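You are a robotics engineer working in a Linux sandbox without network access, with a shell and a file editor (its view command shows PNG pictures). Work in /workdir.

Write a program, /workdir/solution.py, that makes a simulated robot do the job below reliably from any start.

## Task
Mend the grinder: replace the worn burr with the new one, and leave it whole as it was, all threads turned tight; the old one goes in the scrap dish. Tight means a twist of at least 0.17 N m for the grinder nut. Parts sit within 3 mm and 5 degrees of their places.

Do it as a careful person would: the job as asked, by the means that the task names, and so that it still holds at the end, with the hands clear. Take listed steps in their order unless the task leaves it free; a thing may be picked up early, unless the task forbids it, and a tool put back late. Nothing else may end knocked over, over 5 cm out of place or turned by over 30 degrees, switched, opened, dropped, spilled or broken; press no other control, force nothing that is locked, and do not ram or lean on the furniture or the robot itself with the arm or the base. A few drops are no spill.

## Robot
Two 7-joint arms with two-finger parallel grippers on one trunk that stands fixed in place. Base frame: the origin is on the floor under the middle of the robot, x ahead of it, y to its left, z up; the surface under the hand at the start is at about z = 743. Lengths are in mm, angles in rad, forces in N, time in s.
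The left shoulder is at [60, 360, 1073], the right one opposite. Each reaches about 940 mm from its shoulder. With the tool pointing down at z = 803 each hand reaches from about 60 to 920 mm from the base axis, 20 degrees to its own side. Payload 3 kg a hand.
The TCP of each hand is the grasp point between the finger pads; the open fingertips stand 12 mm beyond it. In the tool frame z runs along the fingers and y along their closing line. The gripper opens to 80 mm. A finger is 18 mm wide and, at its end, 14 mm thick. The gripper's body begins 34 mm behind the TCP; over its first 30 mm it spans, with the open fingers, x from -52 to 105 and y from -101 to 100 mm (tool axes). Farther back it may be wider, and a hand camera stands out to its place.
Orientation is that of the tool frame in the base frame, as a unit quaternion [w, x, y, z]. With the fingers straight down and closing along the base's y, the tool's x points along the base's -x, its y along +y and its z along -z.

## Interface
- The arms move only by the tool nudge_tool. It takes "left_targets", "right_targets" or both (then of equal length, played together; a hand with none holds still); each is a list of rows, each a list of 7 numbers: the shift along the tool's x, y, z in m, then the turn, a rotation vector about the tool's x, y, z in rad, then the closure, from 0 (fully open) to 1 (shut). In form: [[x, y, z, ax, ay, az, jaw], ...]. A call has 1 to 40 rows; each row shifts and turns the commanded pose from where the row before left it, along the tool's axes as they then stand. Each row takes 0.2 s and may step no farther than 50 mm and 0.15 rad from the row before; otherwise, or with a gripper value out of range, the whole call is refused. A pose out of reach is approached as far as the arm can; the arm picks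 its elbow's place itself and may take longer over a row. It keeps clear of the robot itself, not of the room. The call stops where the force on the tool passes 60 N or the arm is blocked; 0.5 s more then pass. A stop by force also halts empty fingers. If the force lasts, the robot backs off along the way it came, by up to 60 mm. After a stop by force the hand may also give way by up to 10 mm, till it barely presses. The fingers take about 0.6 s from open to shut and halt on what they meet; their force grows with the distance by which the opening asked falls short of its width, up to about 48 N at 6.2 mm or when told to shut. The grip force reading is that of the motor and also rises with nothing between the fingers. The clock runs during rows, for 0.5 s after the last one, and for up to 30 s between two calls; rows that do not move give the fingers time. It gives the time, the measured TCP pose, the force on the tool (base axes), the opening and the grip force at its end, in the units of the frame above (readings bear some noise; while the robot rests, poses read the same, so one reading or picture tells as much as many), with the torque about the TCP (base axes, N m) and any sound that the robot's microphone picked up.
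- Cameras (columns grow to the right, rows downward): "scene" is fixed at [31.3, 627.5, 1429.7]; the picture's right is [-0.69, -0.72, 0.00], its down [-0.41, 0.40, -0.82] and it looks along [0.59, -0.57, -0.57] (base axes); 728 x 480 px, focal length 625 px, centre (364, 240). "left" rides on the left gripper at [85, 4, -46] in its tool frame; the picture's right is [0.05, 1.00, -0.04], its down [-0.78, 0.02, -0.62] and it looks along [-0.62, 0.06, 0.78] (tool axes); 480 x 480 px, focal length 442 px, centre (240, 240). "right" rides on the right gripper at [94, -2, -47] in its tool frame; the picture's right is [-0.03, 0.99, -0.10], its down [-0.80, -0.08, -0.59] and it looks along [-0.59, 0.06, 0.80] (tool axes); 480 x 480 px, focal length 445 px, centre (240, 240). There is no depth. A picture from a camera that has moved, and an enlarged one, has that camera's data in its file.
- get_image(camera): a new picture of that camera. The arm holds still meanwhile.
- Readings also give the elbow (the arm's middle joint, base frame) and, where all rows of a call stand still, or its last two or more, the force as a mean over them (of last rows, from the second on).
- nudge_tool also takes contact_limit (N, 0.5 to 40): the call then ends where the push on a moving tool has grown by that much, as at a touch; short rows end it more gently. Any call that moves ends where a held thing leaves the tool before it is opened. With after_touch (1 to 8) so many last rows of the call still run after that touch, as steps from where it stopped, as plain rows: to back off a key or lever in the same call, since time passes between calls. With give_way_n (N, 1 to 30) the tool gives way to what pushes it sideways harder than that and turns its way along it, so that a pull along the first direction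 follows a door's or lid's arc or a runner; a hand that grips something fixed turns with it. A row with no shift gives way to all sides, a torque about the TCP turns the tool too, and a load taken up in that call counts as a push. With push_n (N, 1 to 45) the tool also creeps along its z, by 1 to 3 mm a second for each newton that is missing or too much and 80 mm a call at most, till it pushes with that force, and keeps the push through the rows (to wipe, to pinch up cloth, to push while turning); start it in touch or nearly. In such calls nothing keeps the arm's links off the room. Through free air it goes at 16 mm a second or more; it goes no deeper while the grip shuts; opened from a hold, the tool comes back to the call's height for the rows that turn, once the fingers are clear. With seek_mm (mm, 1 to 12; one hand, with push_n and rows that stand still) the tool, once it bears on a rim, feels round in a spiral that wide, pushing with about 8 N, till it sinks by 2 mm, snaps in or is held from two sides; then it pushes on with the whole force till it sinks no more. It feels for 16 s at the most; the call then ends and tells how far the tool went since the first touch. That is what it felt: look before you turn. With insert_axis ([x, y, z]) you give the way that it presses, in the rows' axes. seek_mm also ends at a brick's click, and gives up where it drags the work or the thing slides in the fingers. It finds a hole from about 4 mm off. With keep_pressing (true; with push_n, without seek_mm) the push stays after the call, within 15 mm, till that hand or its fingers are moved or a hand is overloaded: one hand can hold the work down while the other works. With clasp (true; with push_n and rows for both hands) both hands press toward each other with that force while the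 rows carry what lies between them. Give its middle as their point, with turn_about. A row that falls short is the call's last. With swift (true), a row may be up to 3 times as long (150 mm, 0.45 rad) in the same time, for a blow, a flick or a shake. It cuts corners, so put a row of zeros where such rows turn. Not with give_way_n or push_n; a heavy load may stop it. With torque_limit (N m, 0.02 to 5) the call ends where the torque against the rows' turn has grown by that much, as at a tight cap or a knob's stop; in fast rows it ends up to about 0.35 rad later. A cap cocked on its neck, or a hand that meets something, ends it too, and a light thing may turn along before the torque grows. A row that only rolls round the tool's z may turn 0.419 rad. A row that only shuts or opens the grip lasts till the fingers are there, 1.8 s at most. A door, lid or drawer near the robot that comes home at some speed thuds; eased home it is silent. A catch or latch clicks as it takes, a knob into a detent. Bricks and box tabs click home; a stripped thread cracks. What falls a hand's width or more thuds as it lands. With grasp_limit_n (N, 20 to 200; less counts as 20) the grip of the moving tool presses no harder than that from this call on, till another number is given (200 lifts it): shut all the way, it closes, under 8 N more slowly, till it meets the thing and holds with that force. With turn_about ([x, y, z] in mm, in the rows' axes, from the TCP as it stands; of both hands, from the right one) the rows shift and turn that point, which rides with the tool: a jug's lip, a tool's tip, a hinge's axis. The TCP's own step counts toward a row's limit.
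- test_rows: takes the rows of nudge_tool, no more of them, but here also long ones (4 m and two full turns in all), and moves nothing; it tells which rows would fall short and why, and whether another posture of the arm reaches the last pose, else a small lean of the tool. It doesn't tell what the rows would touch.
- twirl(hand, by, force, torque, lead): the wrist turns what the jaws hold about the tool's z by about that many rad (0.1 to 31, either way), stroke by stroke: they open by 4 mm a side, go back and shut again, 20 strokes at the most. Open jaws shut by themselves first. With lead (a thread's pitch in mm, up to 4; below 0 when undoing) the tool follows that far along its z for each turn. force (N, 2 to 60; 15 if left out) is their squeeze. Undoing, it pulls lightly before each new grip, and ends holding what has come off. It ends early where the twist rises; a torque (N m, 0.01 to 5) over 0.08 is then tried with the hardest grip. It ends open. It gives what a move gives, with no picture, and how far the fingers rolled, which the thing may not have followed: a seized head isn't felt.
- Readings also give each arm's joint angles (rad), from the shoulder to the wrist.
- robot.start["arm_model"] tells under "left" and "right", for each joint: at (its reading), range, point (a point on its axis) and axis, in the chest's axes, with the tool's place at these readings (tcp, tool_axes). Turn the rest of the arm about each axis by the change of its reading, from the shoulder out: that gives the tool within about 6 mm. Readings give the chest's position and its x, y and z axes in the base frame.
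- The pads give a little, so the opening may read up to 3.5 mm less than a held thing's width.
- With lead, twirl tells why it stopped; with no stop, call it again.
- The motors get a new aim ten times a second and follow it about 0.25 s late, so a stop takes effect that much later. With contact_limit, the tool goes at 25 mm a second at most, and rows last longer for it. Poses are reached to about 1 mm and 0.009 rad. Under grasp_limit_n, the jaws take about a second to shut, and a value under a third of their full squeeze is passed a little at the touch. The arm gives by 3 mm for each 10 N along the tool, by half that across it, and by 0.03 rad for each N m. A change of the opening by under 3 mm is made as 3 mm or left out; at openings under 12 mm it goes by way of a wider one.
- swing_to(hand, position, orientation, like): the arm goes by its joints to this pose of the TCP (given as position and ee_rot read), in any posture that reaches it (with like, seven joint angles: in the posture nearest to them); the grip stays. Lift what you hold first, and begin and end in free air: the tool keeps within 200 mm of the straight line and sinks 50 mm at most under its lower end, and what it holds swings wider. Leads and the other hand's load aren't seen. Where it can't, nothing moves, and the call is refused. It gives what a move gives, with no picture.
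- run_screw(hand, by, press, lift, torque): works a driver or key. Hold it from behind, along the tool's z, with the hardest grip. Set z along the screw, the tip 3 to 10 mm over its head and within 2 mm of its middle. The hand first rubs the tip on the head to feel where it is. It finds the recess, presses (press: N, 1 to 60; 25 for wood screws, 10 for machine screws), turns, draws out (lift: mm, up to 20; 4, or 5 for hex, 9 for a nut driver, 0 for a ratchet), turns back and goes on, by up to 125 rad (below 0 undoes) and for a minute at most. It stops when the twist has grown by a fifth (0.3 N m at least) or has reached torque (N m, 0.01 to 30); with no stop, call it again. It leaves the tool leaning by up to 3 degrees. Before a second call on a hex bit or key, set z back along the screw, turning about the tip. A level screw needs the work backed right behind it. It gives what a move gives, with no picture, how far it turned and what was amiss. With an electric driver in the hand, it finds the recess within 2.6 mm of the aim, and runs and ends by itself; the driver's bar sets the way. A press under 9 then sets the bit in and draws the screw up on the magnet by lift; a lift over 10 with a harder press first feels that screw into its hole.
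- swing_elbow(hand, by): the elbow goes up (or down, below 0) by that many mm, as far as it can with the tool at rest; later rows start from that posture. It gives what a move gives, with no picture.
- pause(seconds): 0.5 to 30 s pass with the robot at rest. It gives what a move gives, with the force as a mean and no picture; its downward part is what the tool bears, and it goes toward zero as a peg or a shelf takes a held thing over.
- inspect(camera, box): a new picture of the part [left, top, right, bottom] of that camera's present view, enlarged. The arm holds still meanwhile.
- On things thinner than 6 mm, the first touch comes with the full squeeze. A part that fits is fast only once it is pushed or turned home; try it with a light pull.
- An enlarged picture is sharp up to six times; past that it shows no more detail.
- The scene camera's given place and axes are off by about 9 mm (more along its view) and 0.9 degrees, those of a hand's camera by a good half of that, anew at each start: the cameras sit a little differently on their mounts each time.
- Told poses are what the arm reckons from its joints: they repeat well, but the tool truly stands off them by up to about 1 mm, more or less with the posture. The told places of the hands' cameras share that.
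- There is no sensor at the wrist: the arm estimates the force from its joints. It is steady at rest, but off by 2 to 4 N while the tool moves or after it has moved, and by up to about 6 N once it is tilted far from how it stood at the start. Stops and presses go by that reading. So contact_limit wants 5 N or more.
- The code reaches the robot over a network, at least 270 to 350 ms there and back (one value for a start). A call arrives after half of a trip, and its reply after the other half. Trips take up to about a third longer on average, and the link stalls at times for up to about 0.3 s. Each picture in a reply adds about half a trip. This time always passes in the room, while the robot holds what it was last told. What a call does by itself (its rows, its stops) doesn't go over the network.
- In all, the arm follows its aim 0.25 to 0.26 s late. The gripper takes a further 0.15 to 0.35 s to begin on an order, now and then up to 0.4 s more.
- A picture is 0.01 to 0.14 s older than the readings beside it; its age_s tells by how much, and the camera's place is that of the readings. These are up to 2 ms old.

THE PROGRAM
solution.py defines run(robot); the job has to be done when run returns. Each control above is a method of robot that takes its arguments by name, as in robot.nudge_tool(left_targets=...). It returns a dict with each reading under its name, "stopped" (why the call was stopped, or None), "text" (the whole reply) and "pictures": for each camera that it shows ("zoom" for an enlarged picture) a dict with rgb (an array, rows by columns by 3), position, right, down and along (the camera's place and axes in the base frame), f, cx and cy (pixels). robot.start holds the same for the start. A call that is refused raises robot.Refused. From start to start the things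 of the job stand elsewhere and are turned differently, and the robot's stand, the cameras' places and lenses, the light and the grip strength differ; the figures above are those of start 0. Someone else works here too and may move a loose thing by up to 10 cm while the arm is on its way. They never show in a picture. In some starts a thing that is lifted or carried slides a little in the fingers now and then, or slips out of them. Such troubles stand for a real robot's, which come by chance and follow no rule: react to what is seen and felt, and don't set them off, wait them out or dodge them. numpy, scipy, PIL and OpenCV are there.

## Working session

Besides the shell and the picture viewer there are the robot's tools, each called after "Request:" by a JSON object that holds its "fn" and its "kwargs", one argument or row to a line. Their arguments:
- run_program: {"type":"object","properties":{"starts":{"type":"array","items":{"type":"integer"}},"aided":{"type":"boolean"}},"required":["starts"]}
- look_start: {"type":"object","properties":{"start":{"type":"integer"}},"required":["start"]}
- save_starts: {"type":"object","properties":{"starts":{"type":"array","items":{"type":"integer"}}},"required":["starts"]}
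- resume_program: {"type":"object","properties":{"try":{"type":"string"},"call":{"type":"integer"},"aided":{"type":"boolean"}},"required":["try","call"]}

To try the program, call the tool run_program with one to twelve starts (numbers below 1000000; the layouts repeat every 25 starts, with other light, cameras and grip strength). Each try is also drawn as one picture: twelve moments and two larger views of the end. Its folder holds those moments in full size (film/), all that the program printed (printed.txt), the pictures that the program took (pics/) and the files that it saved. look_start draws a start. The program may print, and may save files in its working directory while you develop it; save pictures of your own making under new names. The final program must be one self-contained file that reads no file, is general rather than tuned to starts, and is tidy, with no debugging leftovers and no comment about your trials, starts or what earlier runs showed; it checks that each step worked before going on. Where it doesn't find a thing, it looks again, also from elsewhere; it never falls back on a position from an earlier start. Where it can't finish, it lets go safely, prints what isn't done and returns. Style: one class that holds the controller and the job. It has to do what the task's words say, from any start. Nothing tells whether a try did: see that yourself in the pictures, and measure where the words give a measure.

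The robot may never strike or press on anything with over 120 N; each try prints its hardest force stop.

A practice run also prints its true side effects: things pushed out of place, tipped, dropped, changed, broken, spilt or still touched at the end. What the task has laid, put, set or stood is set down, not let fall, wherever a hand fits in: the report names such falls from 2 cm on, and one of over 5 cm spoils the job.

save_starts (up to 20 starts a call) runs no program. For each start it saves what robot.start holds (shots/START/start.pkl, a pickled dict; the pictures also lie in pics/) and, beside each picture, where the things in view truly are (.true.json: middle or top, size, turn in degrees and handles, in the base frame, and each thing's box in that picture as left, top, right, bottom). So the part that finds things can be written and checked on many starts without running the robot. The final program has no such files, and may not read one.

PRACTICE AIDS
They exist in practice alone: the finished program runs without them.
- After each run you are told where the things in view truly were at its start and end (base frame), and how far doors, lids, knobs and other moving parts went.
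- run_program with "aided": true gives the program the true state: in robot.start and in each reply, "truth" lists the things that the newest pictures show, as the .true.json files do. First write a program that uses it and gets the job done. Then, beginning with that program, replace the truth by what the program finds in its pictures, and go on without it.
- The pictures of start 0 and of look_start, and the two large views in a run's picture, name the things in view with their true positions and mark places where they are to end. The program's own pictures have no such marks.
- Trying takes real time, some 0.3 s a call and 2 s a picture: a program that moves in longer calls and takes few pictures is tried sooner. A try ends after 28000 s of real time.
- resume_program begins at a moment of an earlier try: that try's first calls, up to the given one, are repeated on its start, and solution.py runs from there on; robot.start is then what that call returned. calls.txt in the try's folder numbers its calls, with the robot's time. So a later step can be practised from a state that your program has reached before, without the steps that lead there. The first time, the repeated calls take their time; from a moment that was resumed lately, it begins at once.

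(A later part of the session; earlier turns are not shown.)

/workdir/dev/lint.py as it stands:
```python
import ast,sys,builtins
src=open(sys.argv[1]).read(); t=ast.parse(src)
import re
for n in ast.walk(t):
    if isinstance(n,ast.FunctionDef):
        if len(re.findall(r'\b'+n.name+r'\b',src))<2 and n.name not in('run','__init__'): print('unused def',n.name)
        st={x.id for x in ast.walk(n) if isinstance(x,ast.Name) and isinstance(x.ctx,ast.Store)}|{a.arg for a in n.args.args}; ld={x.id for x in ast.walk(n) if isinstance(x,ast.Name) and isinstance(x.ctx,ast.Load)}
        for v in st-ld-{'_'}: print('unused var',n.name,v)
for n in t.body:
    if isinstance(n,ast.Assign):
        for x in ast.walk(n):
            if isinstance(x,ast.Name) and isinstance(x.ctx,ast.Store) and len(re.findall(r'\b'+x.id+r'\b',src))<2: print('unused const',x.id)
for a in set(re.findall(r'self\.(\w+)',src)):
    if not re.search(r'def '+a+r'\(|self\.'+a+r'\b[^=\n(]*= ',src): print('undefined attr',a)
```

View /workdir/pics/pp.png

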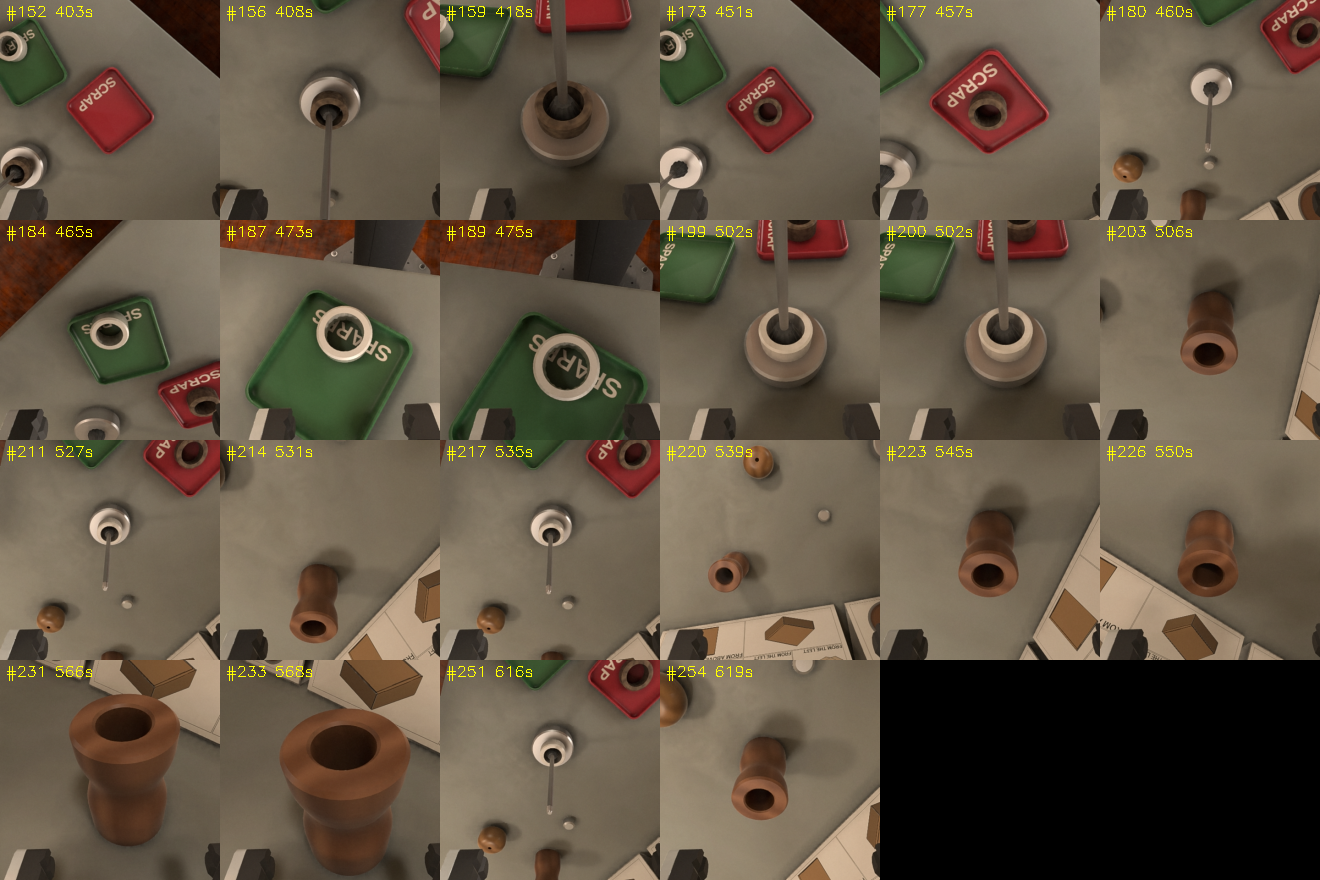

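Request:
{"fn": "run_program", "kwargs": {
  "starts": [244,245,246,247,248,249,250,251,252,254,256,257]
}}

```text
start 244: the program ran to its end; ended at 949 s after 371 calls; force stops 0; side effects: none; picture: runs/072_start244/film.png
truly, at the start (base frame, mm): grinder foot middle [533.0, -114.0, 811.0], turned -109.0 degrees; burr middle [479.0, 107.0, 745.0], turned 32.0 degrees; grinder barrel middle [533.0, -114.0, 799.0], turned -109.0 degrees; grinder head middle [533.0, -114.0, 860.0], turned -109.0 degrees; grinder nut middle [533.0, -114.0, 889.0], turned -109.0 degrees; mill scrap top [645.0, -18.0, 736.0], turned -94.0 degrees; spares dish middle [466.0, 115.0, 738.0], turned -102.0 degrees; scrap dish middle [645.0, -18.0, 738.0], turned -94.0 degrees; box leaflet middle [892.0, -498.0, 869.0], turned -96.0 degrees
truly, at the end (base frame, mm): grinder foot middle [533.0, -116.0, 811.0], turned -110.0 degrees; grinder barrel middle [533.0, -117.0, 799.0], turned -100.0 degrees; grinder head middle [533.0, -116.0, 860.0], turned -100.0 degrees; grinder nut middle [533.0, -116.0, 889.0], turned -113.0 degrees; worn burr middle [647.0, -15.0, 745.0], turned -95.0 degrees; mill scrap top [645.0, -18.0, 736.0], turned -94.0 degrees; scrap dish middle [645.0, -18.0, 738.0], turned -94.0 degrees
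The grinder is mended.

start 245: the program ran to its end; ended at 980 s after 398 calls; force stops 0; side effects: none; picture: runs/072_start245/film.png
truly, at the start (base frame, mm): grinder foot middle [587.0, -62.0, 824.0], turned -71.0 degrees; burr middle [398.0, 71.0, 759.0], turned 137.0 degrees; grinder barrel middle [587.0, -62.0, 813.0], turned -71.0 degrees; grinder head middle [587.0, -62.0, 873.0], turned -71.0 degrees; grinder nut middle [587.0, -62.0, 901.0], turned -71.0 degrees; mill scrap top [681.0, 127.0, 750.0], turned -71.0 degrees; spares dish middle [412.0, 67.0, 752.0], turned -77.0 degrees; scrap dish middle [681.0, 127.0, 752.0], turned -71.0 degrees
truly, at the end (base frame, mm): grinder foot middle [588.0, -65.0, 824.0], turned -72.0 degrees; grinder barrel middle [588.0, -64.0, 813.0], turned -66.0 degrees; grinder head middle [588.0, -65.0, 873.0], turned -62.0 degrees; grinder nut middle [588.0, -65.0, 901.0], turned 3.0 degrees; worn burr middle [682.0, 126.0, 759.0], turned 167.0 degrees; mill scrap top [681.0, 127.0, 750.0], turned -71.0 degrees; spares dish middle [412.0, 67.0, 752.0], turned -77.0 degrees
Trying again: the nut slipped out of the fingers.
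The grinder is mended.

start 246: the program ran to its end; ended at 882 s after 362 calls; force stops 0; side effects: none; picture: runs/072_start246/film.png
truly, at the start (base frame, mm): grinder foot middle [598.0, -31.0, 829.0], turned -97.0 degrees; burr middle [678.0, 139.0, 759.0], turned -107.0 degrees; grinder barrel middle [598.0, -31.0, 817.0], turned -97.0 degrees; grinder head middle [598.0, -31.0, 881.0], turned -97.0 degrees; grinder nut middle [598.0, -31.0, 912.0], turned -135.0 degrees; mill scrap top [711.0, -96.0, 749.0], turned -50.0 degrees; spares dish middle [687.0, 123.0, 751.0], turned -77.0 degrees
truly, at the end (base frame, mm): grinder foot middle [599.0, -34.0, 829.0], turned -99.0 degrees; burr middle [600.0, -34.0, 777.0], turned -14.0 degrees; grinder barrel middle [600.0, -34.0, 817.0], turned -112.0 degrees; grinder head middle [599.0, -34.0, 881.0], turned -93.0 degrees; grinder nut middle [599.0, -34.0, 911.0], turned -105.0 degrees; worn burr middle [711.0, -96.0, 759.0], turned -122.0 degrees; mill scrap top [711.0, -96.0, 749.0], turned -50.0 degrees; scrap dish middle [711.0, -96.0, 751.0], turned -50.0 degrees
The grinder is mended.

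start 247: the program ran to its end; ended at 870 s after 354 calls; force stops 0; side effects: none; picture: runs/072_start247/film.png
truly, at the start (base frame, mm): grinder foot middle [560.0, 25.0, 823.0], turned -109.0 degrees; burr middle [540.0, 194.0, 758.0], turned -87.0 degrees; grinder barrel middle [560.0, 25.0, 811.0], turned -109.0 degrees; grinder head middle [560.0, 25.0, 870.0], turned -109.0 degrees; grinder nut middle [560.0, 25.0, 899.0], turned 155.0 degrees; mill scrap top [698.0, 141.0, 749.0], turned -151.0 degrees; spares dish middle [524.0, 208.0, 751.0], turned -73.0 degrees
truly, at the end (base frame, mm): grinder foot middle [561.0, 24.0, 823.0], turned -109.0 degrees; burr middle [561.0, 23.0, 774.0], turned 35.0 degrees; grinder barrel middle [561.0, 23.0, 811.0], turned -98.0 degrees; grinder head middle [561.0, 24.0, 870.0], turned -96.0 degrees; grinder nut middle [561.0, 24.0, 898.0], turned -72.0 degrees; worn burr middle [698.0, 142.0, 758.0], turned -97.0 degrees; mill scrap top [698.0, 141.0, 749.0], turned -151.0 degrees; spares dish middle [524.0, 208.0, 751.0], turned -73.0 degrees; scrap dish middle [698.0, 141.0, 751.0], turned -151.0 degrees
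The grinder is mended.

start 248: the program ran to its end; ended at 877 s after 352 calls; force stops 0; side effects: none; picture: runs/072_start248/film.png
truly, at the start (base frame, mm): grinder foot middle [458.0, -43.0, 828.0], turned -161.0 degrees; burr middle [395.0, 99.0, 762.0], turned -57.0 degrees; grinder barrel middle [458.0, -43.0, 816.0], turned -161.0 degrees; grinder head middle [458.0, -43.0, 876.0], turned -161.0 degrees; grinder nut middle [458.0, -43.0, 904.0], turned -161.0 degrees; mill scrap top [632.0, 58.0, 753.0], turned -11.0 degrees; spares dish middle [419.0, 106.0, 755.0], turned -62.0 degrees; box leaflet middle [949.0, -379.0, 875.0], turned -78.0 degrees
truly, at the end (base frame, mm): grinder foot middle [459.0, -45.0, 828.0], turned -161.0 degrees; grinder barrel middle [461.0, -46.0, 816.0], turned -150.0 degrees; grinder head middle [459.0, -46.0, 876.0], turned -150.0 degrees; grinder nut middle [459.0, -45.0, 904.0], turned 128.0 degrees; worn burr middle [632.0, 57.0, 762.0], turned -171.0 degrees; mill scrap top [632.0, 58.0, 753.0], turned -11.0 degrees; spares dish middle [419.0, 106.0, 755.0], turned -62.0 degrees; scrap dish middle [632.0, 58.0, 755.0], turned -11.0 degrees
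The grinder is mended.

start 249: the program ran to its end; ended at 1048 s after 420 calls; force stops 0; side effects: none; picture: runs/072_start249/film.png
truly, at the start (base frame, mm): grinder foot middle [534.0, -74.0, 809.0], turned -121.0 degrees; burr middle [420.0, 31.0, 743.0], turned -50.0 degrees; grinder barrel middle [534.0, -74.0, 797.0], turned -121.0 degrees; grinder head middle [534.0, -74.0, 857.0], turned -121.0 degrees; grinder nut middle [534.0, -74.0, 886.0], turned -121.0 degrees; mill scrap top [639.0, 84.0, 734.0], turned -56.0 degrees; scrap dish middle [639.0, 84.0, 736.0], turned -56.0 degrees; spares dish middle [435.0, 29.0, 736.0], turned -85.0 degrees
truly, at the end (base frame, mm): grinder foot middle [536.0, -77.0, 809.0], turned -121.0 degrees; grinder barrel middle [537.0, -79.0, 797.0], turned -105.0 degrees; grinder head middle [537.0, -78.0, 857.0], turned -107.0 degrees; grinder nut middle [536.0, -77.0, 886.0], turned -142.0 degrees; worn burr middle [640.0, 85.0, 743.0], turned -84.0 degrees; mill scrap top [639.0, 84.0, 734.0], turned -56.0 degrees; spares dish middle [435.0, 29.0, 736.0], turned -86.0 degrees; scrap dish middle [639.0, 84.0, 736.0], turned -56.0 degrees
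Trying again: the new burr slipped out of the fingers.
Trying again: the head is not where it was.
The grinder is mended.

start 250: the program ran to its end; ended at 910 s after 390 calls; force stops 0; side effects: none; picture: runs/072_start250/film.png
truly, at the start (base frame, mm): grinder foot middle [401.0, 61.0, 821.0], turned -144.0 degrees; burr middle [390.0, 204.0, 756.0], turned -31.0 degrees; grinder barrel middle [401.0, 61.0, 810.0], turned -144.0 degrees; grinder head middle [401.0, 61.0, 870.0], turned -144.0 degrees; grinder nut middle [401.0, 62.0, 899.0], turned -78.0 degrees; mill scrap top [549.0, 132.0, 747.0], turned -172.0 degrees; spares dish middle [388.0, 219.0, 749.0], turned -82.0 degrees; scrap dish middle [549.0, 132.0, 749.0], turned -172.0 degrees
truly, at the end (base frame, mm): grinder foot middle [404.0, 60.0, 821.0], turned -144.0 degrees; grinder barrel middle [404.0, 60.0, 809.0], turned -134.0 degrees; grinder head middle [404.0, 60.0, 870.0], turned -137.0 degrees; grinder nut middle [404.0, 60.0, 898.0], turned -129.0 degrees; worn burr middle [549.0, 133.0, 756.0], turned 61.0 degrees; mill scrap top [549.0, 133.0, 747.0], turned -172.0 degrees; spares dish middle [387.0, 219.0, 749.0], turned -82.0 degrees; scrap dish middle [549.0, 133.0, 749.0], turned -172.0 degrees
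Trying again: the head is not where it was.
The grinder is mended.

start 251: the program ran to its end; ended at 902 s after 372 calls; force stops 0; side effects: none; picture: runs/072_start251/film.png
truly, at the start (base frame, mm): grinder foot middle [500.0, -80.0, 819.0], turned -54.0 degrees; burr middle [501.0, 41.0, 757.0], turned 162.0 degrees; grinder barrel middle [500.0, -80.0, 808.0], turned -54.0 degrees; grinder head middle [500.0, -80.0, 866.0], turned -54.0 degrees; grinder nut middle [500.0, -80.0, 894.0], turned -55.0 degrees; mill scrap top [688.0, 22.0, 748.0], turned 73.0 degrees; spares dish middle [523.0, 45.0, 750.0], turned -94.0 degrees; scrap dish middle [688.0, 22.0, 750.0], turned 73.0 degrees
truly, at the end (base frame, mm): grinder foot middle [503.0, -81.0, 819.0], turned -54.0 degrees; burr middle [503.0, -81.0, 772.0], turned 78.0 degrees; grinder barrel middle [503.0, -80.0, 808.0], turned -40.0 degrees; grinder head middle [503.0, -80.0, 866.0], turned -47.0 degrees; grinder nut middle [503.0, -81.0, 893.0], turned -27.0 degrees; worn burr middle [687.0, 25.0, 757.0], turned 175.0 degrees; mill scrap top [688.0, 22.0, 748.0], turned 73.0 degrees; spares dish middle [523.0, 45.0, 750.0], turned -94.0 degrees; scrap dish middle [688.0, 22.0, 750.0], turned 73.0 degrees
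Trying again: the head slipped out of the fingers.
The grinder is mended.

start 252: the program ran to its end; ended at 933 s after 378 calls; force stops 0; side effects: none; picture: runs/072_start252/film.png
truly, at the start (base frame, mm): grinder foot middle [584.0, -169.0, 817.0], turned -107.0 degrees; burr middle [371.0, -23.0, 751.0], turned 140.0 degrees; grinder barrel middle [584.0, -169.0, 805.0], turned -107.0 degrees; grinder head middle [584.0, -169.0, 866.0], turned -107.0 degrees; grinder nut middle [584.0, -169.0, 894.0], turned -107.0 degrees; mill scrap top [593.0, -24.0, 741.0], turned -140.0 degrees; scrap dish middle [593.0, -24.0, 743.0], turned -140.0 degrees
truly, at the end (base frame, mm): grinder foot middle [587.0, -173.0, 817.0], turned -105.0 degrees; grinder barrel middle [588.0, -174.0, 805.0], turned -94.0 degrees; grinder head middle [587.0, -173.0, 866.0], turned -88.0 degrees; grinder nut middle [587.0, -173.0, 894.0], turned -70.0 degrees; worn burr middle [599.0, -9.0, 751.0], turned -38.0 degrees; mill scrap top [596.0, -10.0, 741.0], turned -139.0 degrees; grinder leaflet middle [842.0, -198.0, 864.0], turned -95.0 degrees; scrap dish middle [596.0, -10.0, 743.0], turned -139.0 degrees
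Trying again: the head is not where it was.
The grinder is mended.

start 254: the program ran to its end; ended at 935 s after 361 calls; force stops 0; side effects: none; picture: runs/072_start254/film.png
truly, at the start (base frame, mm): grinder foot middle [585.0, -84.0, 828.0], turned -28.0 degrees; burr middle [422.0, -7.0, 762.0], turned 58.0 degrees; grinder barrel middle [585.0, -84.0, 817.0], turned -28.0 degrees; grinder head middle [585.0, -84.0, 877.0], turned -28.0 degrees; grinder nut middle [585.0, -84.0, 906.0], turned -173.0 degrees; mill scrap top [686.0, 59.0, 753.0], turned -60.0 degrees; spares dish middle [439.0, 5.0, 755.0], turned -62.0 degrees
truly, at the end (base frame, mm): grinder foot middle [586.0, -88.0, 828.0], turned -26.0 degrees; burr middle [586.0, -89.0, 779.0], turned 43.0 degrees; grinder barrel middle [587.0, -88.0, 817.0], turned -15.0 degrees; grinder head middle [586.0, -88.0, 877.0], turned -15.0 degrees; grinder nut middle [586.0, -88.0, 906.0], turned -18.0 degrees; worn burr middle [685.0, 60.0, 762.0], turned -135.0 degrees; mill scrap top [684.0, 59.0, 753.0], turned -60.0 degrees; spares dish middle [439.0, 5.0, 755.0], turned -62.0 degrees; scrap dish middle [684.0, 59.0, 755.0], turned -60.0 degrees
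The grinder is mended.

start 256: the program ran to its end; ended at 937 s after 382 calls; force stops 0; side effects: none; picture: runs/072_start256/film.png
truly, at the start (base frame, mm): grinder foot middle [764.0, -15.0, 821.0], turned -74.0 degrees; burr middle [457.0, 2.0, 757.0], turned 104.0 degrees; grinder barrel middle [764.0, -15.0, 809.0], turned -74.0 degrees; grinder head middle [764.0, -15.0, 869.0], turned -74.0 degrees; grinder nut middle [764.0, -15.0, 897.0], turned -74.0 degrees; mill scrap top [615.0, -33.0, 748.0], turned -75.0 degrees; scrap dish middle [615.0, -33.0, 750.0], turned -75.0 degrees; spares dish middle [456.0, 27.0, 750.0], turned -130.0 degrees
truly, at the end (base frame, mm): grinder foot middle [765.0, -18.0, 821.0], turned -76.0 degrees; grinder barrel middle [764.0, -18.0, 809.0], turned -61.0 degrees; grinder head middle [765.0, -18.0, 869.0], turned -65.0 degrees; grinder nut middle [765.0, -18.0, 896.0], turned -82.0 degrees; worn burr middle [615.0, -33.0, 757.0], turned -64.0 degrees; mill scrap top [615.0, -33.0, 748.0], turned -75.0 degrees; scrap dish middle [615.0, -33.0, 750.0], turned -75.0 degrees; grinder leaflet middle [946.0, -40.0, 881.0], turned -89.0 degrees
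Trying again: the barrel is not where it was.
The grinder is mended.

start 257: the program ran to its end; ended at 937 s after 393 calls; force stops 0; side effects: none; picture: runs/072_start257/film.png
truly, at the start (base frame, mm): grinder foot middle [477.0, 57.0, 824.0], turned -114.0 degrees; burr middle [317.0, 22.0, 761.0], turned -19.0 degrees; grinder barrel middle [477.0, 57.0, 813.0], turned -114.0 degrees; grinder head middle [477.0, 57.0, 871.0], turned -114.0 degrees; grinder nut middle [477.0, 57.0, 900.0], turned 96.0 degrees; mill scrap top [515.0, 201.0, 752.0], turned -75.0 degrees; scrap dish middle [515.0, 201.0, 754.0], turned -75.0 degrees; spares dish middle [346.0, 26.0, 754.0], turned -81.0 degrees; grinder leaflet middle [779.0, 107.0, 879.0], turned -84.0 degrees
truly, at the end (base frame, mm): grinder foot middle [480.0, 53.0, 824.0], turned -115.0 degrees; grinder barrel middle [479.0, 52.0, 813.0], turned -106.0 degrees; grinder head middle [480.0, 53.0, 871.0], turned -106.0 degrees; grinder nut middle [480.0, 53.0, 899.0], turned 130.0 degrees; worn burr middle [514.0, 202.0, 761.0], turned -81.0 degrees; mill scrap top [515.0, 201.0, 752.0], turned -75.0 degrees; grinder leaflet middle [779.0, 107.0, 879.0], turned -84.0 degrees; scrap dish middle [515.0, 201.0, 754.0], turned -75.0 degrees; spares dish middle [346.0, 26.0, 754.0], turned -81.0 degrees
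Trying again: the nut slipped out of the fingers.
The grinder is mended.
```

```bash
cd /workdir
python3 - <<'EOF'
import glob,cv2,numpy as np
ims=[]
for d in sorted(glob.glob('/workdir/runs/072_start*')):
    im=cv2.imread(d+'/film.png')[600:1000]; im=cv2.resize(np.hstack([im[:,16:624],im[:,760:1160]]),None,fx=.55,fy=.55,interpolation=cv2.INTER_AREA); cv2.putText(im,d[-3:],(4,18),0,.6,(0,0,255),2); ims.append(im)
cv2.imwrite('/workdir/pics/ends.png',np.vstack([np.hstack(ims[i:i+3]) for i in range(0,12,3)]))
EOF
cmp solution.py runs/072_start257/solution.py && cmp solution.py data/solution_v13.py && echo same; python3 dev/lint.py solution.py; grep -nE "open\(|pickle|imwrite|truth|\.load\(" solution.py; cat runs/07[12]_start*/printed.txt | cut -c1-60 | sort | uniq -c
```

```text
same
     24 The grinder is mended.
      1 Trying again: the barrel is not where it was.
      1 Trying again: the barrel slid in the fingers.
      1 Trying again: the barrel slipped out of the fingers.
      3 Trying again: the head is not where it was.
      1 Trying again: the head slipped out of the fingers.
      1 Trying again: the new burr slipped out of the fingers.
      1 Trying again: the nut is not where it was.
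      2 Trying again: the nut slipped out of the fingers.
      1 Trying again: the right arm was stopped: stopped in row 34 (
```

View /workdir/pics/ends.png

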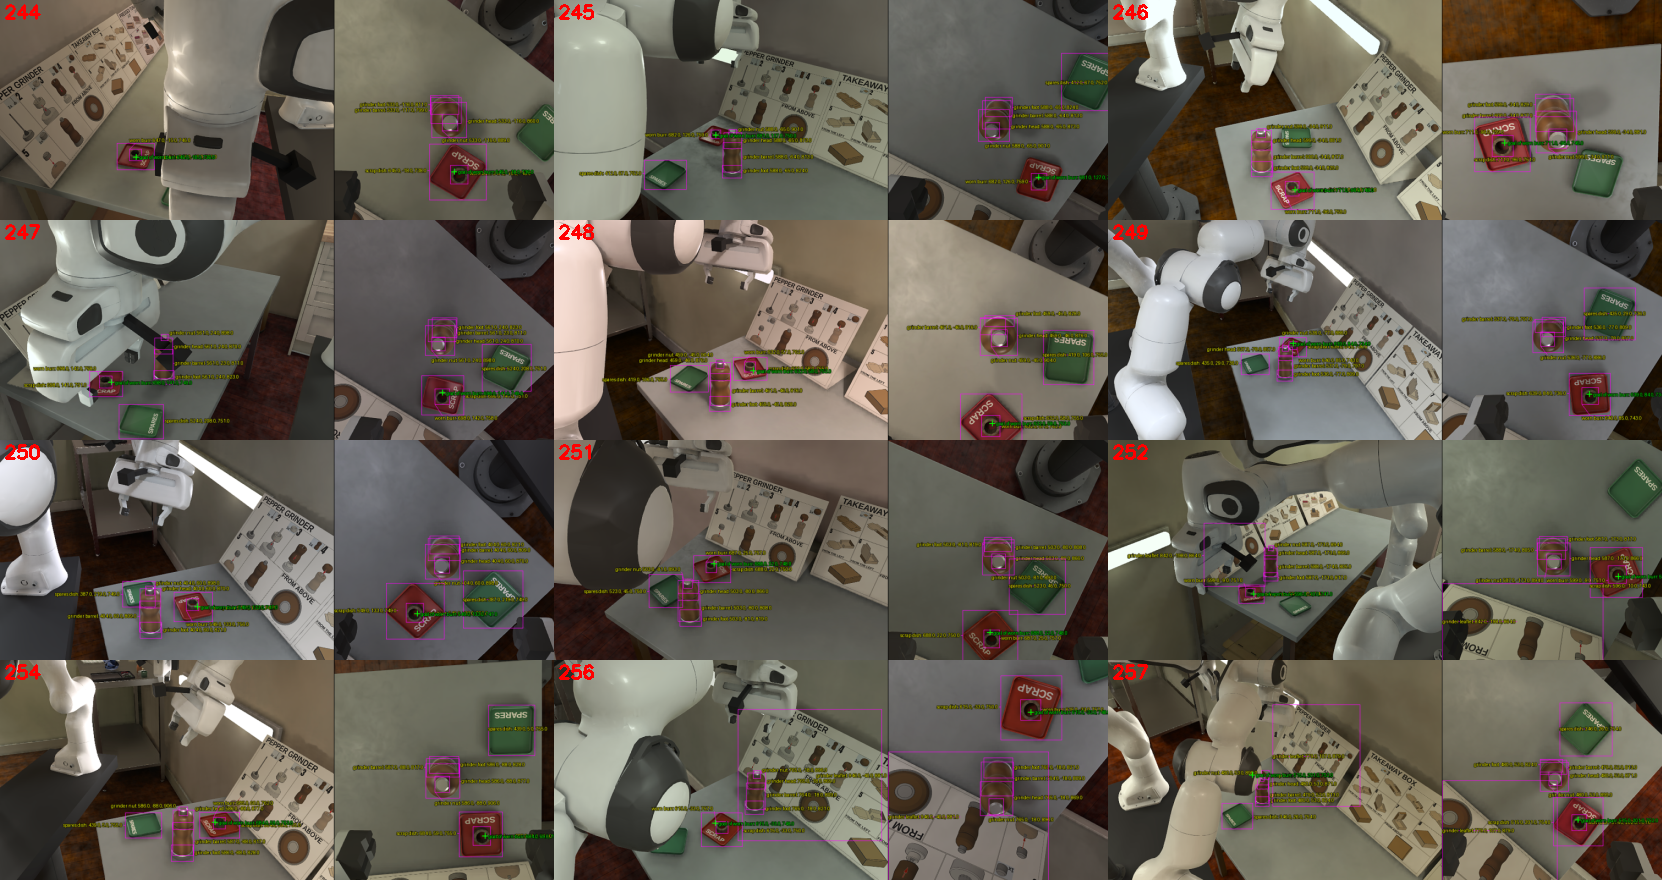

